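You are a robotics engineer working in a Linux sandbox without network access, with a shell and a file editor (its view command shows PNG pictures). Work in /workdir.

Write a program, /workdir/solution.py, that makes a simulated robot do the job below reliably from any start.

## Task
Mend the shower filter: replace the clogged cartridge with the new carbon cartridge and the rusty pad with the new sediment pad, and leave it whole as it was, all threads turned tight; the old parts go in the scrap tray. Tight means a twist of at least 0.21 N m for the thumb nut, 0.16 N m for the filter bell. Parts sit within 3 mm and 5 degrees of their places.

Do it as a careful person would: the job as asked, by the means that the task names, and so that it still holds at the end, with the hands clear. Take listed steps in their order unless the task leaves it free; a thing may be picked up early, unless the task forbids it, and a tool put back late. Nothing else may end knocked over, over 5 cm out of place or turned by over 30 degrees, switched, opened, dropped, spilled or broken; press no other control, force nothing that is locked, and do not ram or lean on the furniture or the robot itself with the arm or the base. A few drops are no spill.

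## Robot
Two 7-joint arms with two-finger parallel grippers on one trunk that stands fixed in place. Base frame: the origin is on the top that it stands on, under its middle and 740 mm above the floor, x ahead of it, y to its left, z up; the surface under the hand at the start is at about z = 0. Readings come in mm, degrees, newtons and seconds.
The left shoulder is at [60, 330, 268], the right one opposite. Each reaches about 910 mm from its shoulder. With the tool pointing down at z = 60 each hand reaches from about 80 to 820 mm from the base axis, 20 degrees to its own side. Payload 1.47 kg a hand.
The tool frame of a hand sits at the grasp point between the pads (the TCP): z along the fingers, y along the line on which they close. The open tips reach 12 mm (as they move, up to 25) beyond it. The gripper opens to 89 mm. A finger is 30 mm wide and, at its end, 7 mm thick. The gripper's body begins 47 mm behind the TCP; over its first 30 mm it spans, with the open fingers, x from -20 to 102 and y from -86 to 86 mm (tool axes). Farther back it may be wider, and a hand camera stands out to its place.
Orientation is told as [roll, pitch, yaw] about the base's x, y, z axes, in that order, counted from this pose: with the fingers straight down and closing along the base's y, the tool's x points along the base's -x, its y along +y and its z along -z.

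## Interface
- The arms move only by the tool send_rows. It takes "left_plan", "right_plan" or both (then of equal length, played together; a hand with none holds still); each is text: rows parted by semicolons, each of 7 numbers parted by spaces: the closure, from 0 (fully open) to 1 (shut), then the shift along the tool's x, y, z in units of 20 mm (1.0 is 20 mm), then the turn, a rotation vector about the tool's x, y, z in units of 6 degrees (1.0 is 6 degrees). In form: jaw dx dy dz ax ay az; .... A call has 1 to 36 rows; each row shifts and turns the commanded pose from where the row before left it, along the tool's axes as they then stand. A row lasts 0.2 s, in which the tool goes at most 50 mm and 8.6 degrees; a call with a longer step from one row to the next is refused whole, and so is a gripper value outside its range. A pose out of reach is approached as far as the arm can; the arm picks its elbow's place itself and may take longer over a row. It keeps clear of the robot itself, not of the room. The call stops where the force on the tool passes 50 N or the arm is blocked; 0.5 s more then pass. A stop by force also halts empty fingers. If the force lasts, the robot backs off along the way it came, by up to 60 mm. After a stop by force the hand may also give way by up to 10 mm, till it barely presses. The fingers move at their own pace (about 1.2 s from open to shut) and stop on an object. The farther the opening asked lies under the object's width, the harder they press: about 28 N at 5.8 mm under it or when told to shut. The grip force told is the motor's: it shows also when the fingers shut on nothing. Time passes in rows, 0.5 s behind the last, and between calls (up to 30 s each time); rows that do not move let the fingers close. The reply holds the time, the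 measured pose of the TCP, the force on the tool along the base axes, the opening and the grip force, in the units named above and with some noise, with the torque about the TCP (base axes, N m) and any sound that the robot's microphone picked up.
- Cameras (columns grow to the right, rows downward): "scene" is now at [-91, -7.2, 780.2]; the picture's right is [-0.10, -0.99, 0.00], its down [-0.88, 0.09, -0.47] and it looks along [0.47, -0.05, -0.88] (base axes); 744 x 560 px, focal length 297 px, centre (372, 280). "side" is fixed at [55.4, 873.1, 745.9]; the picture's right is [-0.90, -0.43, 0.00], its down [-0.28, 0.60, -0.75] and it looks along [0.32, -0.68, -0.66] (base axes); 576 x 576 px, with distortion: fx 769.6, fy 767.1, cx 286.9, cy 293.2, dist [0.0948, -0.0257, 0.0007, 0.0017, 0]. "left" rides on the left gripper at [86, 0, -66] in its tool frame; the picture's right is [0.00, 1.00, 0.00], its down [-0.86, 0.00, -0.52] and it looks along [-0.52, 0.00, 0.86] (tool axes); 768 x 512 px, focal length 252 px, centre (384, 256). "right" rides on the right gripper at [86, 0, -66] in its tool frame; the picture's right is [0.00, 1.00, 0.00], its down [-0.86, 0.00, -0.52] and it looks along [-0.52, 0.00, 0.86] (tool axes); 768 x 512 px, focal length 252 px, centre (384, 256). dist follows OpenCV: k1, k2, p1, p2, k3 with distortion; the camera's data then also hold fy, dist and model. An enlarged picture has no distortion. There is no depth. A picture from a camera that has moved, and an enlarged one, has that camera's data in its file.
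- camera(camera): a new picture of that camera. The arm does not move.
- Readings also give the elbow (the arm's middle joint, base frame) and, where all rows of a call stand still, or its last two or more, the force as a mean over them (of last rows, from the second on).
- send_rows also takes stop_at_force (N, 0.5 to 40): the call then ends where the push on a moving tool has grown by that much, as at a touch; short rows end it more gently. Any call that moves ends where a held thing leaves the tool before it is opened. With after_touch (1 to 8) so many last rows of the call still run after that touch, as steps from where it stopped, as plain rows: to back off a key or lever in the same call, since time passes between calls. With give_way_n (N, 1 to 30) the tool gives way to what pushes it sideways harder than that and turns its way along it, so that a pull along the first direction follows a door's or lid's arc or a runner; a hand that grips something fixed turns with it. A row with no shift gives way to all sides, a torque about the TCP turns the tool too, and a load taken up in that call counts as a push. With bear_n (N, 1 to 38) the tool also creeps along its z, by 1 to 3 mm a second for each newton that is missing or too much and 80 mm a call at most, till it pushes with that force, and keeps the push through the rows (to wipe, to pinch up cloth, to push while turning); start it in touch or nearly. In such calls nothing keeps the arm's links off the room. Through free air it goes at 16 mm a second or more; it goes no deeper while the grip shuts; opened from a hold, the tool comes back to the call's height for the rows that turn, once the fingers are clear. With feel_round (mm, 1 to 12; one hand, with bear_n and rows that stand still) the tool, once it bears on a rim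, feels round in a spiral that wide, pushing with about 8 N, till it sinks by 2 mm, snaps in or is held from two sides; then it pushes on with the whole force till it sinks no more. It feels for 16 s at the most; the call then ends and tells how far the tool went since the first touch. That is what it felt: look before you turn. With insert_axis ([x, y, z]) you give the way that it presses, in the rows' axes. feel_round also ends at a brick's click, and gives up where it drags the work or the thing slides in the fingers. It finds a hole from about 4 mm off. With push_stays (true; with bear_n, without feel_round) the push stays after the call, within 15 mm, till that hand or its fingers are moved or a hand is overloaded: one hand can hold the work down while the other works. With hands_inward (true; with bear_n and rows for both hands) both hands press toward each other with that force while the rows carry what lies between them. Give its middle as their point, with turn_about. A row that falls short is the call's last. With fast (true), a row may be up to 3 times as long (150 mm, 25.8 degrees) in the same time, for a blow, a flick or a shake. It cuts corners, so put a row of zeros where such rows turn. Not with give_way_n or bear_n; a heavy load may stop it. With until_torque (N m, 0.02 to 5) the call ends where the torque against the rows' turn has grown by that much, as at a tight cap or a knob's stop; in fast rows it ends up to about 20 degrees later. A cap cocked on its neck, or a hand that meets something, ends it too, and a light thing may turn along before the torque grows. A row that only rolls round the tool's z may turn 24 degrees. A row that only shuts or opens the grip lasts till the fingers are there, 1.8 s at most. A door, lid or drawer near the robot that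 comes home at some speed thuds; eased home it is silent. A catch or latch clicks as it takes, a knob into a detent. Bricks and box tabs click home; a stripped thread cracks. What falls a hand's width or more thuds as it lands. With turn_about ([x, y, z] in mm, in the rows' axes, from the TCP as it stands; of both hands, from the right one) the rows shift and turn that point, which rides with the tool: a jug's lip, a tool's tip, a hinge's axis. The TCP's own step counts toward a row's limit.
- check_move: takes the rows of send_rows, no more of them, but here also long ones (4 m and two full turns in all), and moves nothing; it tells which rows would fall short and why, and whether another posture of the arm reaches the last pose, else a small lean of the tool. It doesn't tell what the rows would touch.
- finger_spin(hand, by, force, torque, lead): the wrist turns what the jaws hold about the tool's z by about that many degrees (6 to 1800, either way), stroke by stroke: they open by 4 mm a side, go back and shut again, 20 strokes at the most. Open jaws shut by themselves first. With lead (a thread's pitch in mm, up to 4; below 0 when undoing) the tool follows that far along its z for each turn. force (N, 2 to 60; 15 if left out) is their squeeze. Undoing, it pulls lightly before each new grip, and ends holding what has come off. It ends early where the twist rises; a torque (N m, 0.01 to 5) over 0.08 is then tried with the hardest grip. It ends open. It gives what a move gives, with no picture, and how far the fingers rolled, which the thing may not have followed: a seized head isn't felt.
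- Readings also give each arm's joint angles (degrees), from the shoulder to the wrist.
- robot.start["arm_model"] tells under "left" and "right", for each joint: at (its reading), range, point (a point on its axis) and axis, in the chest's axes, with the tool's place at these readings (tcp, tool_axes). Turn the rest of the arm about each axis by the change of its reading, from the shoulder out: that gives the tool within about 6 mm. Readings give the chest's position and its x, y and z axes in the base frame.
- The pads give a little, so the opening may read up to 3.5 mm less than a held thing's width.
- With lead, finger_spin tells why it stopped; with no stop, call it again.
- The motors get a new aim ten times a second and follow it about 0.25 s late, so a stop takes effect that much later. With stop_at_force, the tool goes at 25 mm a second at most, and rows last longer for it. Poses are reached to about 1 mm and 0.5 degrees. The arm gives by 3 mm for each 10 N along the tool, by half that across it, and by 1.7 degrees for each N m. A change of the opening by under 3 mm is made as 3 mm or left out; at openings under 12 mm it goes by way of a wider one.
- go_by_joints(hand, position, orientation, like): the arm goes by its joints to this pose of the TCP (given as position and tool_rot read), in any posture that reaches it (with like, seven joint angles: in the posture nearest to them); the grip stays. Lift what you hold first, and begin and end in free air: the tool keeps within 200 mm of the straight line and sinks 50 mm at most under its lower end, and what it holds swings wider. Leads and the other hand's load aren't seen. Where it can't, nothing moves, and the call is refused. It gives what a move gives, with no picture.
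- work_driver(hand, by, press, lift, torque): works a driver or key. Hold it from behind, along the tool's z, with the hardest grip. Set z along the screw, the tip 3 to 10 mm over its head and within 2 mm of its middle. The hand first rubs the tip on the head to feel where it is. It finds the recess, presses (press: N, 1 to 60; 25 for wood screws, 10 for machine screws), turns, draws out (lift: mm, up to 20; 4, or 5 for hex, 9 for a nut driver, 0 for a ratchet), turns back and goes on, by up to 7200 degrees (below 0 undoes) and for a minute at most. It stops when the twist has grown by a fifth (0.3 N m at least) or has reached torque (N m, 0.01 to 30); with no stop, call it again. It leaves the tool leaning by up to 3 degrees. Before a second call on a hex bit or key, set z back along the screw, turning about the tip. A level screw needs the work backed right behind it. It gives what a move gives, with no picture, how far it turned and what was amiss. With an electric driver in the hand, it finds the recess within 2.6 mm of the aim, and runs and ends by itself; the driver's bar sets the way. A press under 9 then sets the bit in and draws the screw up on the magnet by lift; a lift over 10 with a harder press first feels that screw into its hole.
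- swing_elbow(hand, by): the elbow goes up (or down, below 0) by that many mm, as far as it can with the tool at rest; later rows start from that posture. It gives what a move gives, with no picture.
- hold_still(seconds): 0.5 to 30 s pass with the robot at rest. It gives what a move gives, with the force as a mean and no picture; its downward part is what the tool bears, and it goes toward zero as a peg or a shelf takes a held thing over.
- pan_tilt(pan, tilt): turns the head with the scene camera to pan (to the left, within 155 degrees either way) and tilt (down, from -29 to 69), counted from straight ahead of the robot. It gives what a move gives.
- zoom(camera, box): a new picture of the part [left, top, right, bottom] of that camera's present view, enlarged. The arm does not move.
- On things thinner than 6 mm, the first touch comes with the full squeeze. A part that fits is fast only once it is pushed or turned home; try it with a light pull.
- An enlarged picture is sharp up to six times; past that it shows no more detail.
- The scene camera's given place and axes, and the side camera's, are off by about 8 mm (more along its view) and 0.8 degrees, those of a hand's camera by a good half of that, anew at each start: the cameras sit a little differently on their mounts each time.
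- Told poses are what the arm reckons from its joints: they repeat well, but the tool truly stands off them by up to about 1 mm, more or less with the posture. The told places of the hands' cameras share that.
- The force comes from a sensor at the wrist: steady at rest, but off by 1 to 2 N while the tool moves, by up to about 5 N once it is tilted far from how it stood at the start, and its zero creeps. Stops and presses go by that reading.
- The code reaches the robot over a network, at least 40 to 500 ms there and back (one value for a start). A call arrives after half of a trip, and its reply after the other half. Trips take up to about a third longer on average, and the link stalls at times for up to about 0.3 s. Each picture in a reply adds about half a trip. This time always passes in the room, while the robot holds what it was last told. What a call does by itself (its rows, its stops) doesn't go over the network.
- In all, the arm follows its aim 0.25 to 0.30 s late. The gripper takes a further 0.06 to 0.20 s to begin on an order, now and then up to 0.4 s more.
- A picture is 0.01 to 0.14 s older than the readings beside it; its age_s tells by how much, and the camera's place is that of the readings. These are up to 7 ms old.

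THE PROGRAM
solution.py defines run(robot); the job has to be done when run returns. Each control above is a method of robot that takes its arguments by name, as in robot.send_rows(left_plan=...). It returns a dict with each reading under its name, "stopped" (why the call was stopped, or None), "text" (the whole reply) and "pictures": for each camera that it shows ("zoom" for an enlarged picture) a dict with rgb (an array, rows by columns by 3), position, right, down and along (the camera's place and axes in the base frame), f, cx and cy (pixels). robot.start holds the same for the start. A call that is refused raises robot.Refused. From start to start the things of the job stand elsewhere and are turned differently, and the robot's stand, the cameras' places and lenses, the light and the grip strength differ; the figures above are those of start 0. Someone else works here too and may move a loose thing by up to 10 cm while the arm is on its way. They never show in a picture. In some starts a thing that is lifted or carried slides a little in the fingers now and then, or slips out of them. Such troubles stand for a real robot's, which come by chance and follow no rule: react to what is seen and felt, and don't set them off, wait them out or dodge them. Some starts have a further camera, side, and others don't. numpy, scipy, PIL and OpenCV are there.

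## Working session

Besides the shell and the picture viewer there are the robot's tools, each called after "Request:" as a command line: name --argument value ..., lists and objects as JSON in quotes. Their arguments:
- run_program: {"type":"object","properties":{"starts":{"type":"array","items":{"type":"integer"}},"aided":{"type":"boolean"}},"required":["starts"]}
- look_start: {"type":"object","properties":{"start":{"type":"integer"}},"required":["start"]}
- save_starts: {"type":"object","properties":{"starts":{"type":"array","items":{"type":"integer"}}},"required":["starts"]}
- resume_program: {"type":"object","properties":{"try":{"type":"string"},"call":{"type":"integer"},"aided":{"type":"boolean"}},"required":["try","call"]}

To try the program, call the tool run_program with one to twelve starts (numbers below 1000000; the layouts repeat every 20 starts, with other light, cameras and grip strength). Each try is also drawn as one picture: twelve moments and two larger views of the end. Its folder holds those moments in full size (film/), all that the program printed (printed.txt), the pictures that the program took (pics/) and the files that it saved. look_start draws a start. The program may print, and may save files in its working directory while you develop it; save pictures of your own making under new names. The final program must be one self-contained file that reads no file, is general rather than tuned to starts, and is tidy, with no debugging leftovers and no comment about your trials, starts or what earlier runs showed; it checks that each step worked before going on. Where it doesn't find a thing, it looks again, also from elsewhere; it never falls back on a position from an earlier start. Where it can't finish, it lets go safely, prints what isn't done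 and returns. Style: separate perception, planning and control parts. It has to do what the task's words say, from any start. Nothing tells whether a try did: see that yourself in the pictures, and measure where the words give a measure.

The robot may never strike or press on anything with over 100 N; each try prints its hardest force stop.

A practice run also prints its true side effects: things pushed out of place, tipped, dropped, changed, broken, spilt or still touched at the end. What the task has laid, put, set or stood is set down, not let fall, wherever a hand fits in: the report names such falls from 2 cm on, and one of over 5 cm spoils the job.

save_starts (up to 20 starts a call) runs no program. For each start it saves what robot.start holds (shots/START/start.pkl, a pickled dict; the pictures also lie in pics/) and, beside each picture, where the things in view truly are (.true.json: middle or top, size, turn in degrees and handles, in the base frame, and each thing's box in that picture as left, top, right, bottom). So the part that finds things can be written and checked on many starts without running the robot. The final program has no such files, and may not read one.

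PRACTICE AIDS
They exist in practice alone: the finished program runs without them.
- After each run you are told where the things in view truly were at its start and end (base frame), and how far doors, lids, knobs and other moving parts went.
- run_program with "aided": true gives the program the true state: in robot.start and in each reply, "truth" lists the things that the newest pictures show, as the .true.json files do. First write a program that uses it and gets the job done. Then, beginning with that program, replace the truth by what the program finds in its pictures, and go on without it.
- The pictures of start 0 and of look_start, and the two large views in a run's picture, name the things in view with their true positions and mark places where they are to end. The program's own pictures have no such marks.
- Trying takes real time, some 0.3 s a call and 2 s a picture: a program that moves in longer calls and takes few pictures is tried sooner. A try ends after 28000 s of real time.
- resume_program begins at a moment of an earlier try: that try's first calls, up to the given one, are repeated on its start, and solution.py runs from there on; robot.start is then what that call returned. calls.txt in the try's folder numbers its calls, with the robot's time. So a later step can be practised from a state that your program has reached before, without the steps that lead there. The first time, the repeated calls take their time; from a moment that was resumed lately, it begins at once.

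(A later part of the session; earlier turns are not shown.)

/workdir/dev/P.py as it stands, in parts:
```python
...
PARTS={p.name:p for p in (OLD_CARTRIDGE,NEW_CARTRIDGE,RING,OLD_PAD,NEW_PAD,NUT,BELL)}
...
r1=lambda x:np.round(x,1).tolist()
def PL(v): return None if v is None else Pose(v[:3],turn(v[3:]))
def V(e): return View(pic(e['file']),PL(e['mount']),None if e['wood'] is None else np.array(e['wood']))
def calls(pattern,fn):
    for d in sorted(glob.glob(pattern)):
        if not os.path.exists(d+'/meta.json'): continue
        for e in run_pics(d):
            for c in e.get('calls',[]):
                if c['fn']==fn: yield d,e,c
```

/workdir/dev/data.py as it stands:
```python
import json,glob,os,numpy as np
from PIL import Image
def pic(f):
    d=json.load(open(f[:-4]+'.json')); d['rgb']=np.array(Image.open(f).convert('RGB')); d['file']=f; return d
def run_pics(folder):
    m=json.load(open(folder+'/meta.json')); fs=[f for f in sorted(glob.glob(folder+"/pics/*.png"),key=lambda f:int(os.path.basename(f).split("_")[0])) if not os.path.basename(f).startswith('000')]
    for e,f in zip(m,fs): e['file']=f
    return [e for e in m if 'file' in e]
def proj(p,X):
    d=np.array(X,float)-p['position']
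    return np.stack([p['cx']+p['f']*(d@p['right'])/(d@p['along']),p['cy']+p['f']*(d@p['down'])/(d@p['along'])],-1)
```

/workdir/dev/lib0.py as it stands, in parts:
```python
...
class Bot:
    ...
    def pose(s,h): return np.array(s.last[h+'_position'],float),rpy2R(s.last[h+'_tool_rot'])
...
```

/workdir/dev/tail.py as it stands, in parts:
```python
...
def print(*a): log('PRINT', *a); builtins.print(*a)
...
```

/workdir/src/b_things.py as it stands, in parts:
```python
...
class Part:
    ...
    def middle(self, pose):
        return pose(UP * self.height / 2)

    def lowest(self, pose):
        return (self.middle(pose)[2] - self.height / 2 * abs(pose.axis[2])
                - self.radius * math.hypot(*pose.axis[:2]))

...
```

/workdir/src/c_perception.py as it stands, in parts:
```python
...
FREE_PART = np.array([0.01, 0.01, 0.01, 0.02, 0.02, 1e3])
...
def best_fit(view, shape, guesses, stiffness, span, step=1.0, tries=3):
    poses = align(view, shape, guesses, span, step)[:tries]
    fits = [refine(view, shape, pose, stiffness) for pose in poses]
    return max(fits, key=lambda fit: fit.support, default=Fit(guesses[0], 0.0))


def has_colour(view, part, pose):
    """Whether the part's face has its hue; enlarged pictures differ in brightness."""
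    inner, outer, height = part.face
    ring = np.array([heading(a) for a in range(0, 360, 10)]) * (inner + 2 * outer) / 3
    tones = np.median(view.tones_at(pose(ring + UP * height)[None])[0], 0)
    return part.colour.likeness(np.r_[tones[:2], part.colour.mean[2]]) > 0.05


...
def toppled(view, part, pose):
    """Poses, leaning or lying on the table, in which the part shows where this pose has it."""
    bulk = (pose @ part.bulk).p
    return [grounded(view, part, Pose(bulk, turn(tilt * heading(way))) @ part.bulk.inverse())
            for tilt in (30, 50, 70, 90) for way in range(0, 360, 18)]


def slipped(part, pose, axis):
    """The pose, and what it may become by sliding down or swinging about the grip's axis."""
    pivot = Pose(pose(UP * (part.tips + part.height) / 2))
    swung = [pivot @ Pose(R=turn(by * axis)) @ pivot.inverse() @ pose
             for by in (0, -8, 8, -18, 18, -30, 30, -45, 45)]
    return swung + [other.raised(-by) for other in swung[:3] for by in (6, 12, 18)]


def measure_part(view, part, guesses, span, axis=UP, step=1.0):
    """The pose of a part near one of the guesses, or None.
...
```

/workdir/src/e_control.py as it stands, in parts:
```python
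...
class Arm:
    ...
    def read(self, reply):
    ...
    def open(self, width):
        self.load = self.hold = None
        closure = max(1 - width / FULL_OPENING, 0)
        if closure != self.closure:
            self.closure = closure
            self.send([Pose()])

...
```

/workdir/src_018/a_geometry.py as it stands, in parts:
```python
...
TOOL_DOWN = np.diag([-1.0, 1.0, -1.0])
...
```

```bash
cd /workdir && cat > dev/t_part3.py <<'E'
exec(open('/workdir/dev/P.py').read())
from multiprocessing import Pool
def one(a):
    d,e,c=a; part=PARTS[c['part']]; T=e['truth'].get(part.name); v=V(e); g=PL(c['guess']); axis=np.array(c['axis']); t0=time.time()
    if 'look_at_load' in e['tag']:
        if MODE!='load': return None
        R=Rotation.from_euler('xyz',e['r'],degrees=True).as_matrix()@TOOL_DOWN; p=measure_part(v,part,slipped(part,g,R[:,1]),12,axis)
        if not T: return None
        err=None if p is None else part.middle(p)-T['centre']
        return f"{d[-7:]} {e['n']} {part.name} {None if p is None else (r1(err),round(p.tilt-T['tilt'],1))}" if p is None or math.hypot(*err[:2])>1.6 or abs(err[2])>2 or abs(p.tilt-T['tilt'])>2.5 else ''
    if MODE!='top' or c['out'] is not None: return None
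    f=best_fit(v,part.shape,toppled(v,part,g),FREE_PART,24,2.0,tries=9)
    err=None if not T else part.middle(f.pose)-T['centre']
    return f"{d[-7:]} {e['n']} {part.name} sup {f.support:.2f} col {has_colour(v,part,f.pose)} low {part.lowest(f.pose):.0f} tilt {f.pose.tilt:.0f} T {T and (r1(err),T['tilt'])} {time.time()-t0:.1f}s" if f.support>0.5 else ''
MODE=sys.argv[1]
L=[x for pat in sys.argv[2:] for x in calls(pat,'part')]
cv2.setNumThreads(1)
with Pool(2) as P_: R=[r for r in P_.map(one,L,chunksize=4) if r is not None]
print(len(R)); print('\n'.join(r for r in R if r))
E
time python dev/t_part3.py load 'runs/018_*' 'runs/013_*'; time python dev/t_part3.py top 'runs/01[3478]_*'
```

```text
175
tart131 116 filter bell ([0.8, -2.4, -1.1], -2.5)
tart100 112 filter bell ([-1.1, 1.7, -0.6], -1.0)
755
tart107 397 thumb nut sup 0.78 col False low 0 tilt 70 T ([-60.2, -170.5, 9.5], 0) 1.1s
tart107 398 thumb nut sup 0.69 col True low -2 tilt 84 T ([-126.2, -133.6, 6.5], 0) 1.1s
tart107 457 filter bell sup 0.53 col False low -4 tilt 89 T ([34.9, -72.4, -35.3], 0) 1.0s
tart106 402 thumb nut sup 0.76 col False low -2 tilt 74 T ([134.3, -42.6, 6.9], 0) 1.0s
tart106 403 thumb nut sup 0.73 col True low -0 tilt 84 T ([66.4, -47.4, 8.0], 0) 1.0s
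tart106 404 thumb nut sup 0.69 col True low 2 tilt 89 T ([84.7, 22.9, 9.4], 0) 1.0s
tart106 405 thumb nut sup 0.58 col False low -1 tilt 87 T ([107.4, -22.4, 7.2], 0) 1.0s
tart106 406 thumb nut sup 0.56 col False low -1 tilt 89 T ([104.4, -23.3, 6.9], 0) 1.0s
tart118 111 filter bell sup 0.63 col True low -1 tilt 71 T ([301.7, 305.2, -56.3], 0) 1.0s
tart118 265 thumb nut sup 0.76 col True low 3 tilt 70 T ([-86.0, 78.3, 4.7], 90) 1.0s
tart118 266 thumb nut sup 0.71 col False low 5 tilt 89 T ([-63.4, -21.5, 5.3], 90) 1.0s
tart118 267 thumb nut sup 0.78 col False low 1 tilt 84 T ([-38.0, -23.5, 2.3], 90) 1.0s
tart118 268 thumb nut sup 0.76 col False low 1 tilt 84 T ([-0.5, -1.8, 2.2], 90) 1.0s
tart118 270 thumb nut sup 0.52 col True low -1 tilt 89 T ([-40.1, 75.0, -0.4], 90) 1.0s
tart118 277 thumb nut sup 0.76 col True low 1 tilt 86 T ([-352.5, -52.5, 2.3], 90) 1.1s
tart118 278 thumb nut sup 0.81 col True low -2 tilt 77 T ([-31.8, 81.0, 0.2], 90) 1.1s
tart118 279 thumb nut sup 0.87 col True low -5 tilt 57 T ([-314.9, -79.2, -3.4], 90) 1.1s
tart118 280 thumb nut sup 0.79 col True low -1 tilt 58 T ([-312.5, -72.4, 0.8], 90) 1.1s
tart118 281 thumb nut sup 0.65 col False low -1 tilt 88 T ([-41.5, 29.2, 0.2], 90) 1.1s
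tart118 282 thumb nut sup 0.66 col False low 0 tilt 87 T ([-47.2, 22.7, 1.2], 90) 1.1s
tart118 290 thumb nut sup 0.75 col True low -1 tilt 90 T ([-25.7, -12.9, -0.6], 90) 1.1s
tart118 291 thumb nut sup 0.52 col False low -1 tilt 86 T ([-59.9, -11.0, 0.1], 90) 1.0s
tart118 292 thumb nut sup 0.64 col True low -1 tilt 51 T ([-327.9, -83.0, 0.8], 90) 1.0s
tart118 293 thumb nut sup 0.85 col False low 3 tilt 89 T ([-24.5, 34.2, 3.6], 90) 1.1s
tart118 295 thumb nut sup 0.51 col False low -1 tilt 47 T ([-86.4, 144.5, 0.8], 90) 1.0s
tart118 303 thumb nut sup 0.75 col False low -2 tilt 84 T ([-22.5, 75.6, -0.8], 90) 1.0s
tart118 304 thumb nut sup 0.56 col False low 1 tilt 54 T ([-58.3, 73.7, 2.8], 90) 1.1s
tart118 305 thumb nut sup 0.83 col True low 1 tilt 48 T ([-368.9, -60.4, 2.1], 90) 1.0s
tart118 306 thumb nut sup 0.72 col False low -2 tilt 53 T ([-37.7, 32.7, 0.4], 90) 1.0s
tart118 307 thumb nut sup 0.62 col False low -1 tilt 56 T ([-74.1, -74.9, 1.2], 90) 1.0s
tart118 308 thumb nut sup 0.63 col False low 1 tilt 51 T ([-75.0, -74.2, 2.6], 90) 1.1s
tart118 317 thumb nut sup 0.76 col True low 3 tilt 70 T ([-86.6, 78.4, 4.6], 90) 1.1s
tart118 318 thumb nut sup 0.68 col False low 5 tilt 88 T ([-64.0, -21.4, 5.5], 90) 1.1s
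tart118 319 thumb nut sup 0.78 col False low 1 tilt 84 T ([-38.4, -23.4, 2.4], 90) 1.1s
tart118 320 thumb nut sup 0.72 col False low 3 tilt 86 T ([-1.4, -1.2, 3.5], 90) 1.1s
tart118 322 thumb nut sup 0.52 col True low -1 tilt 89 T ([-40.3, 75.1, -0.6], 90) 1.2s
tart118 333 thumb nut sup 0.77 col True low 0 tilt 76 T ([-32.3, 80.6, 1.9], 90) 1.1s
tart118 334 thumb nut sup 0.81 col True low -6 tilt 57 T ([-316.0, -73.1, -3.9], 90) 1.2s
tart118 335 thumb nut sup 0.85 col True low 6 tilt 87 T ([-349.3, -52.1, 7.0], 90) 1.1s
tart118 336 thumb nut sup 0.87 col False low 6 tilt 90 T ([0.3, -0.8, 6.9], 90) 1.1s
tart118 337 thumb nut sup 0.63 col True low -1 tilt 89 T ([-41.7, 29.7, -0.0], 90) 1.1s
tart118 338 thumb nut sup 0.63 col True low -1 tilt 88 T ([-42.4, 28.6, 0.2], 90) 1.0s
tart118 346 thumb nut sup 0.67 col False low -1 tilt 90 T ([-25.9, -12.8, -0.7], 90) 1.0s
tart118 348 thumb nut sup 0.82 col True low 2 tilt 89 T ([-0.0, -2.0, 2.5], 90) 1.1s
tart118 349 thumb nut sup 0.60 col True low -1 tilt 62 T ([-361.3, -106.7, 0.9], 90) 1.1s
tart118 350 thumb nut sup 0.50 col False low -1 tilt 52 T ([-92.8, 139.8, 0.5], 90) 1.1s
tart118 351 thumb nut sup 0.51 col False low 0 tilt 46 T ([-88.4, 142.5, 1.8], 90) 1.0s
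tart118 359 thumb nut sup 0.74 col False low -2 tilt 84 T ([-22.9, 75.5, -0.9], 90) 1.1s
tart118 360 thumb nut sup 0.65 col False low 2 tilt 89 T ([-59.0, 73.8, 2.8], 90) 1.1s
tart118 361 thumb nut sup 0.70 col False low -2 tilt 55 T ([-56.5, 44.0, 0.3], 90) 1.1s
tart118 362 thumb nut sup 0.84 col True low 0 tilt 49 T ([-370.1, -60.7, 2.0], 90) 1.1s
tart118 363 thumb nut sup 0.67 col False low 2 tilt 51 T ([-75.4, -73.1, 3.4], 90) 1.1s
tart118 364 thumb nut sup 0.72 col False low 2 tilt 52 T ([-75.8, -73.1, 3.6], 90) 1.1s
tart118 373 thumb nut sup 0.76 col False low 3 tilt 70 T ([-86.4, 79.6, 4.7], 90) 1.1s
tart118 374 thumb nut sup 0.74 col False low -1 tilt 85 T ([-87.0, -22.4, 0.1], 90) 1.2s
tart118 375 thumb nut sup 0.79 col False low 1 tilt 84 T ([-38.3, -23.3, 2.7], 90) 1.1s
tart118 376 thumb nut sup 0.73 col False low 3 tilt 86 T ([-1.2, -1.1, 3.6], 90) 1.1s
tart118 378 thumb nut sup 0.53 col True low -2 tilt 89 T ([-39.9, 75.2, -0.8], 90) 1.1s
tart118 389 thumb nut sup 0.83 col True low -1 tilt 76 T ([-32.7, 81.2, 0.5], 90) 1.1s
tart118 390 thumb nut sup 0.82 col True low 5 tilt 89 T ([-0.1, -0.3, 5.4], 90) 1.2s
tart118 391 thumb nut sup 0.80 col True low -5 tilt 57 T ([-315.9, -72.3, -2.8], 90) 1.2s
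tart118 392 thumb nut sup 0.79 col True low 5 tilt 87 T ([-349.7, -52.2, 5.7], 90) 1.2s
tart118 393 thumb nut sup 0.62 col True low -1 tilt 88 T ([-42.6, 29.0, -0.3], 90) 1.1s
tart118 394 thumb nut sup 0.64 col True low 0 tilt 90 T ([-75.1, 20.8, 0.8], 90) 1.1s
tart118 400 thumb nut sup 0.75 col False low -1 tilt 90 T ([-25.6, -13.2, -0.8], 90) 1.1s
tart118 435 thumb nut sup 0.74 col False low 3 tilt 87 T ([-1.6, -0.9, 3.5], 90) 1.1s
tart118 436 thumb nut sup 0.73 col False low 1 tilt 70 T ([-86.7, 80.0, 3.2], 90) 1.1s
tart118 437 thumb nut sup 0.69 col False low 3 tilt 88 T ([-63.4, -21.0, 3.9], 90) 1.2s
tart118 438 thumb nut sup 0.72 col False low 5 tilt 68 T ([-17.5, -3.3, 7.5], 90) 1.1s
tart118 439 thumb nut sup 0.71 col True low 2 tilt 88 T ([-1.3, -1.2, 3.1], 90) 1.1s
tart118 442 rusty pad sup 0.52 col True low 10 tilt 27 T ([31.3, 30.4, -83.5], 0) 0.9s
tart118 451 thumb nut sup 0.78 col False low 7 tilt 90 T ([-4.5, -1.3, 7.6], 90) 1.2s
tart118 452 thumb nut sup 0.82 col True low -1 tilt 77 T ([-32.6, 80.8, 0.8], 90) 1.2s
tart118 453 thumb nut sup 0.80 col True low -5 tilt 57 T ([-315.7, -72.7, -2.5], 90) 1.2s
tart118 454 thumb nut sup 0.84 col True low -2 tilt 86 T ([-356.6, -52.9, -0.6], 90) 1.2s
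tart118 455 thumb nut sup 0.83 col True low 5 tilt 89 T ([0.1, -0.7, 5.3], 90) 1.2s
tart118 456 thumb nut sup 0.59 col True low -1 tilt 88 T ([-41.1, 30.8, -0.1], 90) 1.1s
tart118 457 thumb nut sup 0.62 col True low 0 tilt 88 T ([-42.2, 29.1, 0.9], 90) 1.2s
tart118 464 thumb nut sup 0.82 col True low 2 tilt 88 T ([-0.1, -2.3, 2.9], 90) 1.2s
tart118 465 thumb nut sup 0.73 col False low -1 tilt 90 T ([-25.9, -12.9, -0.6], 90) 1.1s
tart118 466 thumb nut sup 0.53 col False low -0 tilt 30 T ([-61.7, -10.5, -1.0], 90) 1.1s
tart118 467 thumb nut sup 0.63 col True low 1 tilt 63 T ([-361.3, -107.4, 2.7], 90) 1.1s
tart118 527 thumb nut sup 0.74 col False low 3 tilt 86 T ([-1.5, -0.9, 4.3], 90) 1.1s
tart118 528 thumb nut sup 0.74 col False low 2 tilt 70 T ([-86.3, 79.9, 4.4], 90) 1.2s
tart118 529 thumb nut sup 0.72 col False low 5 tilt 88 T ([-63.7, -21.1, 5.6], 90) 1.1s
tart118 530 thumb nut sup 0.73 col False low 5 tilt 68 T ([-17.1, 0.8, 7.3], 90) 1.2s
tart118 531 thumb nut sup 0.77 col True low 4 tilt 89 T ([-1.7, -1.3, 4.7], 90) 1.2s
tart118 532 thumb nut sup 0.58 col False low 0 tilt 71 T ([-29.1, 80.0, 2.1], 90) 1.1s
tart118 533 thumb nut sup 0.59 col False low 0 tilt 70 T ([-28.1, 80.0, 2.5], 90) 1.1s
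tart118 535 mineral ring sup 0.55 col True low 10 tilt 26 T ([32.0, 16.1, -67.5], 0) 0.9s
tart118 544 thumb nut sup 0.82 col False low 2 tilt 83 T ([-25.1, 23.2, 3.0], 90) 1.2s
tart118 545 thumb nut sup 0.82 col True low -2 tilt 76 T ([-32.3, 81.4, 0.0], 90) 1.2s
tart118 546 thumb nut sup 0.74 col True low 4 tilt 86 T ([-350.7, -52.1, 4.9], 90) 1.2s
tart118 547 thumb nut sup 0.79 col True low -5 tilt 57 T ([-316.0, -73.2, -3.3], 90) 1.2s
tart118 548 thumb nut sup 0.87 col False low 6 tilt 90 T ([0.1, -0.4, 6.8], 90) 1.2s
tart118 549 thumb nut sup 0.61 col False low -1 tilt 82 T ([-39.7, 73.1, 0.8], 90) 1.2s
tart118 550 thumb nut sup 0.62 col False low -2 tilt 86 T ([-53.6, 21.5, -0.7], 90) 1.2s
tart118 616 thumb nut sup 0.74 col False low 2 tilt 88 T ([-1.1, -1.1, 3.1], 90) 1.2s
tart118 617 thumb nut sup 0.75 col False low 2 tilt 70 T ([-86.7, 79.6, 4.4], 90) 1.2s
tart118 618 thumb nut sup 0.68 col False low 5 tilt 88 T ([-64.5, -21.4, 5.9], 90) 1.2s
tart118 619 thumb nut sup 0.64 col False low 5 tilt 68 T ([-17.4, -2.1, 7.1], 90) 1.1s
tart118 620 thumb nut sup 0.73 col False low 3 tilt 86 T ([-1.8, -1.0, 4.5], 90) 1.1s
tart118 621 thumb nut sup 0.68 col False low 1 tilt 90 T ([-21.7, 57.1, 1.2], 90) 1.1s
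tart118 622 thumb nut sup 0.66 col False low -2 tilt 90 T ([-22.8, 56.3, -1.1], 90) 1.2s
tart118 634 thumb nut sup 0.76 col False low 5 tilt 90 T ([-4.7, -0.8, 6.0], 90) 1.2s
tart118 635 thumb nut sup 0.82 col True low -1 tilt 76 T ([-32.7, 81.2, 0.4], 90) 1.2s
tart118 636 thumb nut sup 0.75 col True low 5 tilt 87 T ([-349.9, -52.0, 5.7], 90) 1.2s
tart118 637 thumb nut sup 0.81 col True low -6 tilt 57 T ([-316.4, -73.7, -4.3], 90) 1.3s
tart118 638 thumb nut sup 0.69 col False low -0 tilt 52 T ([-383.1, 221.9, 1.5], 90) 1.2s
tart118 639 thumb nut sup 0.56 col True low 0 tilt 90 T ([-76.3, 21.8, 0.9], 90) 1.2s
tart118 640 thumb nut sup 0.58 col True low 0 tilt 90 T ([-74.6, 20.4, 1.0], 90) 1.2s
tart118 648 thumb nut sup 0.84 col True low 2 tilt 90 T ([0.1, -2.3, 2.4], 90) 1.2s
tart118 649 thumb nut sup 0.72 col True low -1 tilt 89 T ([-25.9, -13.3, -0.6], 90) 1.2s
tart118 650 thumb nut sup 0.50 col False low -2 tilt 68 T ([-66.7, -3.0, 0.4], 90) 1.2s
tart118 651 thumb nut sup 0.64 col True low -2 tilt 51 T ([-328.4, -82.6, -0.1], 90) 1.2s
tart118 652 thumb nut sup 0.88 col True low 2 tilt 90 T ([0.1, -2.4, 2.6], 90) 1.2s
tart118 653 thumb nut sup 0.68 col False low -1 tilt 52 T ([-97.4, 140.9, 0.6], 90) 1.2s
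tart118 654 thumb nut sup 0.77 col False low 2 tilt 90 T ([-69.0, 110.1, 2.4], 90) 1.1s
tart118 662 thumb nut sup 0.85 col False low -0 tilt 83 T ([-24.2, -4.6, 1.2], 90) 1.1s
tart118 664 thumb nut sup 0.60 col False low 2 tilt 88 T ([-59.1, 73.7, 3.0], 90) 1.2s
tart118 665 thumb nut sup 0.82 col True low -1 tilt 49 T ([-373.0, -62.0, 1.1], 90) 1.1s
tart118 666 thumb nut sup 0.76 col True low -1 tilt 90 T ([-387.0, -418.1, -0.2], 90) 1.3s
tart118 667 thumb nut sup 0.63 col False low -3 tilt 89 T ([-95.7, -79.1, -2.0], 90) 1.2s
tart118 668 thumb nut sup 0.72 col False low 1 tilt 90 T ([-83.4, -45.1, 1.5], 90) 1.3s
tart118 731 thumb nut sup 0.74 col True low 2 tilt 81 T ([-1.7, 0.8, 3.6], 90) 1.3s
tart118 732 thumb nut sup 0.73 col False low 0 tilt 70 T ([-86.8, 80.3, 2.2], 90) 1.2s
tart118 733 thumb nut sup 0.72 col False low -1 tilt 84 T ([-87.3, -22.4, 0.0], 90) 1.2s
tart118 734 thumb nut sup 0.64 col False low 6 tilt 68 T ([-17.9, -2.6, 8.1], 90) 1.3s
tart118 735 thumb nut sup 0.81 col False low 3 tilt 86 T ([-1.8, -0.7, 4.0], 90) 1.3s
tart118 736 thumb nut sup 0.87 col True low 2 tilt 90 T ([-31.2, 53.0, 2.8], 90) 1.3s
tart118 737 thumb nut sup 0.85 col True low 4 tilt 90 T ([-39.1, 46.7, 5.1], 90) 1.2s
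tart118 750 thumb nut sup 0.78 col False low 8 tilt 90 T ([-4.7, -1.0, 8.6], 90) 1.3s
tart118 751 thumb nut sup 0.73 col False low 0 tilt 52 T ([-382.9, 223.7, 1.9], 90) 1.2s
tart118 752 thumb nut sup 0.82 col True low -1 tilt 77 T ([-32.8, 81.1, 0.3], 90) 1.3s
tart118 753 thumb nut sup 0.79 col True low -6 tilt 57 T ([-316.1, -73.3, -3.5], 90) 1.4s
tart118 754 thumb nut sup 0.78 col True low -0 tilt 86 T ([-353.6, -52.5, 0.6], 90) 1.4s
tart118 755 thumb nut sup 0.57 col True low 0 tilt 90 T ([-41.2, 23.0, 0.9], 90) 1.3s
tart118 756 thumb nut sup 0.61 col True low -0 tilt 89 T ([-40.7, 23.8, 0.5], 90) 1.2s
tart118 764 thumb nut sup 0.81 col False low 2 tilt 90 T ([-0.2, -2.5, 2.6], 90) 1.2s
tart118 765 thumb nut sup 0.56 col True low -1 tilt 68 T ([-66.5, -3.9, 1.2], 90) 1.2s
tart118 766 thumb nut sup 0.74 col True low -2 tilt 90 T ([-26.2, -13.1, -1.1], 90) 1.2s
tart118 767 thumb nut sup 0.87 col False low 2 tilt 90 T ([-0.2, -2.3, 2.3], 90) 1.4s
tart118 768 thumb nut sup 0.76 col False low -1 tilt 51 T ([-364.5, 225.4, 0.4], 90) 1.1s
tart118 769 thumb nut sup 0.67 col False low -1 tilt 52 T ([-98.4, 141.1, 0.8], 90) 1.2s
tart118 770 thumb nut sup 0.70 col False low -2 tilt 52 T ([-95.7, 140.5, -0.2], 90) 1.2s
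tart118 776 thumb nut sup 0.82 col False low -1 tilt 83 T ([-24.4, -5.8, 0.2], 90) 1.4s
tart118 777 thumb nut sup 0.54 col True low 2 tilt 68 T ([-41.6, 58.9, 4.6], 90) 1.2s
tart118 778 thumb nut sup 0.58 col False low 2 tilt 89 T ([-59.3, 73.2, 2.6], 90) 1.2s
tart118 779 thumb nut sup 0.62 col True low 2 tilt 47 T ([-70.6, 53.5, 3.4], 90) 1.2s
tart118 780 thumb nut sup 0.85 col True low -1 tilt 49 T ([-372.3, -62.3, 0.8], 90) 1.3s
tart118 781 thumb nut sup 0.51 col False low -1 tilt 90 T ([-95.3, -77.3, -0.2], 90) 1.3s
tart118 782 thumb nut sup 0.77 col False low 4 tilt 48 T ([-64.3, -70.4, 5.1], 90) 1.2s
tart118 843 thumb nut sup 0.78 col True low 4 tilt 88 T ([-2.4, -1.1, 4.9], 90) 1.6s
tart118 844 thumb nut sup 0.74 col True low 0 tilt 70 T ([-86.7, 79.7, 2.4], 90) 1.2s
tart118 845 thumb nut sup 0.71 col True low -5 tilt 72 T ([-67.4, 9.7, -2.7], 90) 1.2s
tart118 846 thumb nut sup 0.71 col False low -2 tilt 74 T ([-55.7, 9.1, -0.3], 90) 1.3s
tart118 847 thumb nut sup 0.76 col False low 3 tilt 86 T ([-2.2, -0.5, 4.3], 90) 1.2s
tart118 848 thumb nut sup 0.67 col False low -0 tilt 90 T ([-24.4, 56.0, 0.5], 90) 1.2s
tart118 849 thumb nut sup 0.77 col False low 1 tilt 90 T ([-22.3, 57.5, 1.8], 90) 1.3s
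tart118 862 thumb nut sup 0.77 col False low 7 tilt 90 T ([-3.9, -0.9, 7.8], 90) 1.2s
tart118 863 thumb nut sup 0.81 col True low -5 tilt 58 T ([-316.0, -73.0, -3.4], 90) 1.3s
tart118 864 thumb nut sup 0.83 col True low -0 tilt 76 T ([-32.9, 80.7, 1.4], 90) 1.2s
tart118 865 thumb nut sup 0.78 col True low 3 tilt 87 T ([-351.7, -52.2, 4.1], 90) 1.3s
tart118 866 thumb nut sup 0.82 col True low 4 tilt 89 T ([-0.0, -0.3, 5.0], 90) 1.2s
tart118 867 thumb nut sup 0.59 col False low 0 tilt 88 T ([-46.0, 23.4, 0.8], 90) 1.2s
tart118 868 thumb nut sup 0.61 col False low 0 tilt 88 T ([-44.0, 26.5, 1.0], 90) 1.2s
tart118 875 thumb nut sup 0.84 col True low 3 tilt 88 T ([0.2, -3.4, 3.7], 90) 1.2s
tart118 876 thumb nut sup 0.54 col False low 3 tilt 29 T ([-62.7, -22.0, 2.0], 90) 1.2s
tart118 877 thumb nut sup 0.75 col True low -2 tilt 89 T ([-25.8, -13.1, -1.0], 90) 1.2s
tart118 878 thumb nut sup 0.90 col True low 2 tilt 90 T ([0.3, -2.5, 2.6], 90) 1.3s
< truncated lines 175-336 >
...22.4, -0.1], 90) 1.2s
tart118 1376 thumb nut sup 0.87 col False low 2 tilt 90 T ([0.0, -2.3, 2.8], 90) 1.6s
tart118 1377 thumb nut sup 0.53 col False low 1 tilt 30 T ([-61.6, -11.5, 0.2], 90) 1.2s
tart118 1378 thumb nut sup 0.72 col False low -1 tilt 90 T ([-26.0, -13.2, -0.3], 90) 1.2s
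tart118 1379 thumb nut sup 0.76 col False low -1 tilt 51 T ([-363.9, 225.3, 0.8], 90) 1.2s
tart118 1380 thumb nut sup 0.86 col False low 2 tilt 88 T ([-0.1, -2.0, 2.5], 90) 1.2s
tart118 1381 thumb nut sup 0.54 col False low -1 tilt 52 T ([-57.9, 144.4, 0.9], 90) 1.2s
tart118 1382 thumb nut sup 0.53 col False low -1 tilt 52 T ([-57.9, 144.4, 0.9], 90) 1.3s
tart118 1389 thumb nut sup 0.76 col False low -1 tilt 83 T ([-23.9, 15.6, 0.1], 90) 1.2s
tart118 1390 thumb nut sup 0.74 col False low -3 tilt 84 T ([-23.3, 74.4, -1.3], 90) 1.3s
tart118 1391 thumb nut sup 0.57 col False low 2 tilt 89 T ([-59.4, 73.9, 2.5], 90) 1.4s
tart118 1392 thumb nut sup 0.85 col True low -0 tilt 49 T ([-369.6, -60.5, 1.4], 90) 1.2s
tart118 1393 thumb nut sup 0.73 col True low -1 tilt 54 T ([-56.4, 45.0, 1.3], 90) 1.9s
tart118 1394 thumb nut sup 0.72 col False low 1 tilt 90 T ([-103.2, -102.1, 1.6], 90) 1.2s
tart118 1395 thumb nut sup 0.60 col False low 1 tilt 50 T ([-75.8, -73.7, 2.8], 90) 1.1s
tart118 1403 thumb nut sup 0.87 col False low 5 tilt 89 T ([14.7, -1.6, 6.1], 90) 1.9s
tart119 111 filter bell sup 0.69 col True low -4 tilt 68 T ([453.4, 535.4, -56.8], 0) 1.4s
tart119 329 thumb nut sup 0.78 col True low 2 tilt 77 T ([375.1, -169.0, 10.7], 0) 1.2s
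tart119 330 thumb nut sup 0.64 col True low -2 tilt 60 T ([196.2, 82.2, 7.6], 0) 1.1s
tart119 331 thumb nut sup 0.78 col True low -2 tilt 77 T ([364.0, -119.4, 6.8], 0) 1.3s
tart119 332 thumb nut sup 0.55 col True low 1 tilt 71 T ([610.2, 273.4, 9.8], 0) 1.3s
tart119 333 thumb nut sup 0.59 col True low -0 tilt 90 T ([311.2, -135.2, 7.2], 0) 1.5s
tart119 334 thumb nut sup 0.69 col False low -2 tilt 88 T ([317.8, -172.2, 6.3], 0) 1.3s
tart119 342 thumb nut sup 0.70 col True low -1 tilt 87 T ([294.4, -144.0, 7.2], 0) 1.2s
tart119 343 thumb nut sup 0.65 col True low -1 tilt 73 T ([353.2, -148.3, 7.9], 0) 1.2s
tart119 344 thumb nut sup 0.69 col True low -3 tilt 75 T ([661.7, -270.4, 5.5], 0) 1.3s
tart119 345 thumb nut sup 0.58 col True low -2 tilt 56 T ([167.8, -194.7, 7.1], 0) 1.2s
tart119 346 thumb nut sup 0.81 col False low -0 tilt 53 T ([293.3, -261.6, 8.7], 0) 1.4s
tart119 347 thumb nut sup 0.66 col False low -1 tilt 55 T ([308.3, -242.5, 8.2], 0) 1.2s
tart119 353 thumb nut sup 0.76 col True low 0 tilt 90 T ([138.2, 154.3, 7.6], 0) 1.2s
tart119 354 thumb nut sup 0.58 col True low 2 tilt 64 T ([264.9, 137.6, 10.8], 0) 1.4s
tart119 355 thumb nut sup 0.69 col False low -1 tilt 89 T ([155.2, -214.8, 7.1], 0) 1.8s
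tart119 356 thumb nut sup 0.68 col True low -1 tilt 90 T ([308.3, -181.8, 6.6], 0) 1.3s
tart119 358 thumb nut sup 0.55 col False low -0 tilt 89 T ([284.3, -109.3, 7.5], 0) 1.2s
tart119 366 thumb nut sup 0.61 col True low 0 tilt 69 T ([178.9, 90.4, 9.5], 0) 1.8s
tart119 367 thumb nut sup 0.77 col True low 2 tilt 77 T ([375.3, -169.2, 10.4], 0) 1.3s
tart119 368 thumb nut sup 0.76 col True low -1 tilt 69 T ([668.1, -464.3, 8.5], 0) 1.3s
tart119 369 thumb nut sup 0.76 col True low -2 tilt 77 T ([364.2, -119.5, 6.5], 0) 1.3s
tart119 370 thumb nut sup 0.62 col True low -1 tilt 90 T ([311.2, -135.3, 6.7], 0) 1.2s
tart119 371 thumb nut sup 0.67 col False low 0 tilt 88 T ([318.0, -172.2, 8.1], 0) 1.7s
tart119 382 thumb nut sup 0.71 col True low -1 tilt 72 T ([299.6, -135.8, 8.0], 0) 1.3s
tart119 383 thumb nut sup 0.67 col True low 1 tilt 69 T ([349.9, -145.4, 9.9], 0) 1.5s
tart119 384 thumb nut sup 0.70 col True low -1 tilt 75 T ([664.7, -279.7, 7.8], 0) 1.3s
tart119 385 thumb nut sup 0.51 col True low -1 tilt 55 T ([175.5, -166.7, 7.9], 0) 1.7s
tart119 386 thumb nut sup 0.81 col False low -1 tilt 53 T ([292.7, -262.2, 8.1], 0) 1.4s
tart119 387 thumb nut sup 0.63 col False low -0 tilt 55 T ([308.3, -242.5, 8.5], 0) 1.8s
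tart119 395 thumb nut sup 0.59 col False low 2 tilt 88 T ([159.7, -214.9, 9.4], 0) 1.3s
tart119 396 thumb nut sup 0.54 col True low 2 tilt 61 T ([262.4, 128.2, 11.3], 0) 1.7s
tart119 397 thumb nut sup 0.79 col True low -1 tilt 90 T ([139.3, 153.0, 6.7], 0) 1.3s
tart119 398 thumb nut sup 0.94 col False low -7 tilt 84 T ([110.7, -194.9, 1.1], 0) 1.4s
tart119 400 thumb nut sup 0.55 col False low -1 tilt 90 T ([260.1, -154.7, 6.8], 0) 1.3s
tart119 408 thumb nut sup 0.64 col True low -2 tilt 60 T ([196.8, 81.8, 7.3], 0) 1.7s
tart119 409 thumb nut sup 0.79 col True low -0 tilt 69 T ([668.1, -464.5, 8.7], 0) 1.5s
tart119 410 thumb nut sup 0.79 col True low 1 tilt 77 T ([375.2, -169.6, 9.8], 0) 1.2s
tart119 411 thumb nut sup 0.71 col True low -3 tilt 88 T ([294.1, -154.7, 4.3], 0) 1.3s
tart119 412 thumb nut sup 0.60 col True low 0 tilt 89 T ([321.6, -174.6, 7.9], 0) 1.4s
tart119 413 thumb nut sup 0.67 col False low -0 tilt 88 T ([317.1, -172.4, 7.5], 0) 1.4s
tart119 422 thumb nut sup 0.73 col True low 1 tilt 88 T ([295.9, -141.1, 9.1], 0) 1.3s
tart119 423 thumb nut sup 0.69 col True low -3 tilt 70 T ([350.5, -145.5, 6.5], 0) 1.3s
tart119 424 thumb nut sup 0.71 col True low -3 tilt 75 T ([659.8, -266.4, 5.6], 0) 1.5s
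tart119 425 thumb nut sup 0.69 col True low -0 tilt 72 T ([342.5, -99.1, 8.7], 0) 1.4s
tart119 426 thumb nut sup 0.82 col False low -0 tilt 53 T ([293.5, -260.8, 8.7], 0) 1.5s
tart119 427 thumb nut sup 0.63 col False low -1 tilt 54 T ([307.3, -242.0, 8.0], 0) 1.3s
tart119 433 thumb nut sup 0.59 col True low 1 tilt 63 T ([264.1, 135.3, 10.6], 0) 1.3s
tart119 434 thumb nut sup 0.74 col True low 0 tilt 90 T ([137.0, 155.2, 7.7], 0) 1.3s
tart119 435 thumb nut sup 0.68 col True low -0 tilt 90 T ([307.8, -181.9, 7.3], 0) 1.2s
tart119 436 thumb nut sup 0.74 col False low -0 tilt 67 T ([328.6, -181.0, 8.8], 0) 1.3s
tart119 438 thumb nut sup 0.57 col False low 0 tilt 90 T ([259.4, -154.5, 7.6], 0) 1.3s
tart119 446 thumb nut sup 0.76 col True low 1 tilt 77 T ([375.6, -169.4, 9.8], 0) 1.2s
tart119 447 thumb nut sup 0.65 col True low -2 tilt 60 T ([197.0, 82.0, 7.3], 0) 1.3s
tart119 448 thumb nut sup 0.74 col True low -1 tilt 69 T ([668.8, -464.2, 8.4], 0) 1.1s
tart119 449 thumb nut sup 0.71 col True low 1 tilt 89 T ([301.3, -173.7, 8.2], 0) 1.2s
tart119 450 thumb nut sup 0.58 col False low -2 tilt 87 T ([309.5, -164.2, 6.4], 0) 1.3s
tart119 451 thumb nut sup 0.64 col False low -0 tilt 88 T ([317.5, -172.3, 7.7], 0) 1.3s
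tart119 462 thumb nut sup 0.71 col True low -3 tilt 88 T ([293.8, -144.2, 5.3], 0) 1.3s
tart119 463 thumb nut sup 0.67 col True low -2 tilt 70 T ([350.4, -145.3, 7.3], 0) 1.2s
tart119 464 thumb nut sup 0.70 col True low -3 tilt 75 T ([659.4, -265.9, 6.2], 0) 1.3s
tart119 465 thumb nut sup 0.69 col True low -1 tilt 72 T ([344.0, -98.9, 8.3], 0) 1.5s
tart119 466 thumb nut sup 0.83 col False low -1 tilt 53 T ([292.9, -261.3, 8.2], 0) 1.2s
tart119 467 thumb nut sup 0.59 col False low -1 tilt 54 T ([307.0, -242.2, 7.7], 0) 1.3s
tart119 475 thumb nut sup 0.69 col True low -2 tilt 49 T ([260.2, 141.7, 6.5], 0) 1.3s
tart119 476 thumb nut sup 0.72 col False low -0 tilt 52 T ([155.4, -173.2, 8.6], 0) 1.4s
tart119 477 thumb nut sup 0.95 col False low -7 tilt 84 T ([113.2, -194.6, 1.7], 0) 1.2s
tart119 478 thumb nut sup 0.74 col False low 3 tilt 68 T ([329.3, -181.8, 12.5], 0) 1.3s
tart119 480 thumb nut sup 0.55 col False low -0 tilt 89 T ([284.5, -109.4, 7.7], 0) 1.2s
tart119 490 thumb nut sup 0.80 col False low 4 tilt 77 T ([374.6, -169.0, 12.3], 0) 1.3s
tart119 491 thumb nut sup 0.61 col True low -2 tilt 60 T ([200.6, 81.9, 6.9], 0) 1.3s
tart119 493 thumb nut sup 0.73 col True low -2 tilt 88 T ([294.2, -152.3, 5.8], 0) 1.4s
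tart119 494 thumb nut sup 0.64 col False low -1 tilt 89 T ([319.0, -172.8, 7.0], 0) 1.3s
tart119 495 thumb nut sup 0.63 col False low -2 tilt 88 T ([317.4, -171.8, 6.1], 0) 1.3s
tart119 506 thumb nut sup 0.69 col True low -0 tilt 72 T ([274.2, -115.4, 8.6], 0) 1.3s
tart119 507 thumb nut sup 0.70 col True low -2 tilt 74 T ([353.5, -148.9, 6.7], 0) 1.3s
tart119 508 thumb nut sup 0.73 col True low -2 tilt 69 T ([346.7, -138.2, 7.0], 0) 1.3s
tart119 509 thumb nut sup 0.71 col True low -3 tilt 75 T ([664.2, -276.9, 5.6], 0) 1.2s
tart119 510 thumb nut sup 0.83 col False low -2 tilt 54 T ([312.4, -261.7, 7.4], 0) 1.4s
tart119 511 thumb nut sup 0.60 col False low -0 tilt 54 T ([309.3, -241.1, 8.7], 0) 1.3s
tart119 517 thumb nut sup 0.72 col False low -0 tilt 51 T ([155.9, -169.0, 8.4], 0) 1.4s
tart119 518 thumb nut sup 0.54 col True low 3 tilt 48 T ([263.0, 137.0, 11.1], 0) 1.4s
tart119 519 thumb nut sup 0.95 col True low -7 tilt 84 T ([112.0, -194.7, 1.7], 0) 1.4s
tart119 520 thumb nut sup 0.72 col True low -4 tilt 88 T ([306.9, -181.2, 3.9], 0) 1.5s
tart119 522 thumb nut sup 0.58 col True low -1 tilt 89 T ([287.0, -110.7, 6.9], 0) 1.4s
tart120 249 thumb nut sup 0.78 col False low -2 tilt 74 T ([42.8, 33.3, -116.3], 0) 1.3s
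tart120 250 thumb nut sup 0.79 col False low -2 tilt 74 T ([42.7, 33.1, -115.9], 0) 1.3s
tart120 251 thumb nut sup 0.77 col False low -1 tilt 74 T ([54.2, -16.7, -115.0], 0) 1.3s
tart120 252 thumb nut sup 0.82 col True low 1 tilt 88 T ([-46.1, -38.9, -113.8], 0) 1.3s
tart120 458 clogged cartridge sup 0.64 col True low 34 tilt 18 T ([6.1, -2.8, -5.2], 0) 1.2s
tart121 120 filter bell sup 0.59 col True low -1 tilt 52 T ([254.0, 76.0, -43.2], 0) 1.4s
tart121 289 rusty pad sup 0.53 col True low 10 tilt 28 T ([10.0, 45.5, -83.3], 0) 1.2s
tart121 353 mineral ring sup 0.54 col True low 15 tilt 25 T ([7.5, 34.2, -63.2], 0) 1.1s
tart121 414 clogged cartridge sup 0.74 col True low 5 tilt 26 T ([5.6, 23.3, -32.6], 0) 1.2s
tart121 417 clogged cartridge sup 0.81 col False low -3 tilt 31 T ([-155.3, -172.5, -38.9], 0) 1.3s
tart126 109 filter bell sup 0.88 col True low -2 tilt 34 T ([1.5, -0.7, -1.3], 34) 1.4s
tart126 122 filter bell sup 0.55 col True low -1 tilt 28 T ([1.1, 0.2, -0.5], 34) 1.3s
tart126 126 filter bell sup 0.51 col False low 4 tilt 29 T ([94.7, -196.4, 4.7], 34) 1.3s
tart126 136 filter bell sup 0.64 col True low -2 tilt 53 T ([342.0, -206.6, -8.3], 34) 1.4s
tart126 138 filter bell sup 0.67 col False low -30 tilt 73 T ([87.7, -176.0, -51.9], 34) 1.2s
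tart126 139 filter bell sup 0.56 col True low -2 tilt 90 T ([28.6, -44.4, -41.1], 34) 1.3s
tart126 144 filter bell sup 0.95 col True low -1 tilt 34 T ([1.7, -0.4, -0.2], 34) 1.2s
tart126 158 filter bell sup 0.89 col True low -2 tilt 34 T ([1.6, -0.9, -1.4], 34) 1.3s
tart126 170 filter bell sup 0.56 col True low -1 tilt 26 T ([1.3, -0.0, 0.1], 34) 1.4s
tart126 185 filter bell sup 0.60 col True low -2 tilt 53 T ([340.1, -206.4, -8.6], 34) 1.3s
tart126 187 filter bell sup 0.70 col False low -31 tilt 73 T ([87.1, -175.4, -52.3], 34) 1.4s
tart126 188 filter bell sup 0.55 col True low 0 tilt 89 T ([20.7, -54.7, -38.0], 34) 1.3s
tart126 196 filter bell sup 0.96 col True low -0 tilt 34 T ([2.5, -0.4, 0.2], 34) 1.3s
tart126 210 filter bell sup 0.89 col True low -2 tilt 34 T ([1.4, -1.2, -1.7], 34) 1.5s
tart126 225 filter bell sup 0.60 col True low -1 tilt 26 T ([0.9, -0.0, 0.0], 34) 1.5s
tart126 229 filter bell sup 0.51 col True low -5 tilt 30 T ([111.4, -240.9, -4.0], 34) 1.3s
tart126 238 filter bell sup 0.66 col True low -2 tilt 53 T ([341.9, -206.0, -8.7], 34) 1.5s
tart126 242 filter bell sup 0.67 col False low -31 tilt 73 T ([87.4, -175.6, -52.0], 34) 1.3s
tart126 243 filter bell sup 0.57 col True low -4 tilt 88 T ([29.3, -42.3, -41.6], 34) 1.2s
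tart126 251 filter bell sup 0.95 col True low -1 tilt 34 T ([1.8, -1.0, -0.3], 34) 1.5s
tart126 265 filter bell sup 0.89 col True low -2 tilt 34 T ([1.2, -1.3, -1.6], 34) 1.4s
tart126 278 filter bell sup 0.59 col True low -1 tilt 27 T ([1.3, 0.1, 0.0], 34) 1.3s
tart126 282 filter bell sup 0.53 col True low -5 tilt 30 T ([111.3, -240.8, -4.6], 34) 1.7s
tart126 289 filter bell sup 0.64 col True low -2 tilt 53 T ([341.0, -206.2, -8.4], 34) 1.4s
tart126 293 filter bell sup 0.69 col False low -30 tilt 73 T ([87.5, -175.8, -51.7], 34) 1.3s
tart126 294 filter bell sup 0.56 col True low -2 tilt 88 T ([63.8, 23.3, -39.4], 34) 1.2s
tart126 302 filter bell sup 0.96 col True low -1 tilt 34 T ([1.7, -0.6, -0.3], 34) 1.3s
tart126 316 filter bell sup 0.89 col True low -2 tilt 34 T ([1.2, -1.6, -1.5], 34) 1.5s
tart126 331 filter bell sup 0.57 col True low -1 tilt 26 T ([1.1, 0.4, -0.4], 34) 1.4s
tart126 335 filter bell sup 0.50 col True low -5 tilt 30 T ([110.9, -241.2, -4.5], 34) 1.3s
tart126 343 filter bell sup 0.62 col True low -1 tilt 53 T ([341.5, -206.7, -8.1], 34) 1.2s
tart126 347 filter bell sup 0.69 col False low -31 tilt 73 T ([87.5, -175.5, -52.4], 34) 1.2s
tart126 348 filter bell sup 0.70 col False low -1 tilt 88 T ([66.6, 20.9, -38.2], 34) 1.3s
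tart126 356 filter bell sup 0.96 col True low -0 tilt 34 T ([1.9, -0.4, -0.0], 34) 1.3s
tart126 368 filter bell sup 0.88 col True low -2 tilt 34 T ([1.3, -1.1, -1.6], 34) 1.6s
tart126 383 filter bell sup 0.58 col True low -1 tilt 27 T ([1.4, -0.2, 0.0], 34) 1.4s
tart126 396 filter bell sup 0.66 col True low -3 tilt 53 T ([345.9, -205.8, -9.3], 34) 2.0s
tart126 399 filter bell sup 0.58 col True low -0 tilt 89 T ([20.2, -55.7, -37.5], 34) 1.6s
tart126 405 filter bell sup 0.94 col True low -1 tilt 34 T ([1.9, -0.7, -0.4], 34) 2.5s
tart129 322 clogged cartridge sup 0.67 col False low 16 tilt 24 T None 1.3s
tart129 333 clogged cartridge sup 0.74 col False low 27 tilt 23 T None 1.2s
tart129 334 clogged cartridge sup 0.74 col False low 27 tilt 23 T None 1.2s
tart129 345 clogged cartridge sup 0.58 col True low 2 tilt 90 T None 1.3s
tart129 357 clogged cartridge sup 0.61 col False low 9 tilt 31 T None 1.3s
tart129 371 clogged cartridge sup 0.65 col False low 14 tilt 26 T None 1.2s
tart129 385 clogged cartridge sup 0.55 col False low -24 tilt 23 T None 1.4s
tart129 387 clogged cartridge sup 0.75 col False low 26 tilt 23 T None 1.3s
tart129 388 clogged cartridge sup 0.73 col False low 27 tilt 23 T None 1.4s
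tart129 399 clogged cartridge sup 0.55 col True low 5 tilt 90 T None 1.7s
tart129 411 clogged cartridge sup 0.61 col False low 5 tilt 30 T None 1.3s
tart129 425 clogged cartridge sup 0.65 col False low 15 tilt 24 T None 1.2s
tart129 443 clogged cartridge sup 0.74 col False low -25 tilt 23 T None 1.2s
tart129 444 clogged cartridge sup 0.75 col False low 27 tilt 22 T None 1.5s
tart129 445 clogged cartridge sup 0.75 col False low 27 tilt 23 T None 1.4s
tart129 457 clogged cartridge sup 0.56 col True low 3 tilt 90 T None 1.3s
tart129 470 clogged cartridge sup 0.58 col False low 7 tilt 30 T None 1.3s
tart129 483 clogged cartridge sup 0.62 col False low 16 tilt 24 T None 1.2s
tart129 501 clogged cartridge sup 0.74 col False low 27 tilt 22 T None 1.4s
tart129 502 clogged cartridge sup 0.73 col False low 27 tilt 22 T None 1.2s
tart129 514 clogged cartridge sup 0.59 col True low 1 tilt 90 T None 1.5s
tart129 527 clogged cartridge sup 0.58 col False low 6 tilt 29 T None 1.2s
real	0m43.388s
user	1m16.858s
sys	0m5.485s

real	8m46.201s
user	15m57.590s
sys	0m5.849s
```

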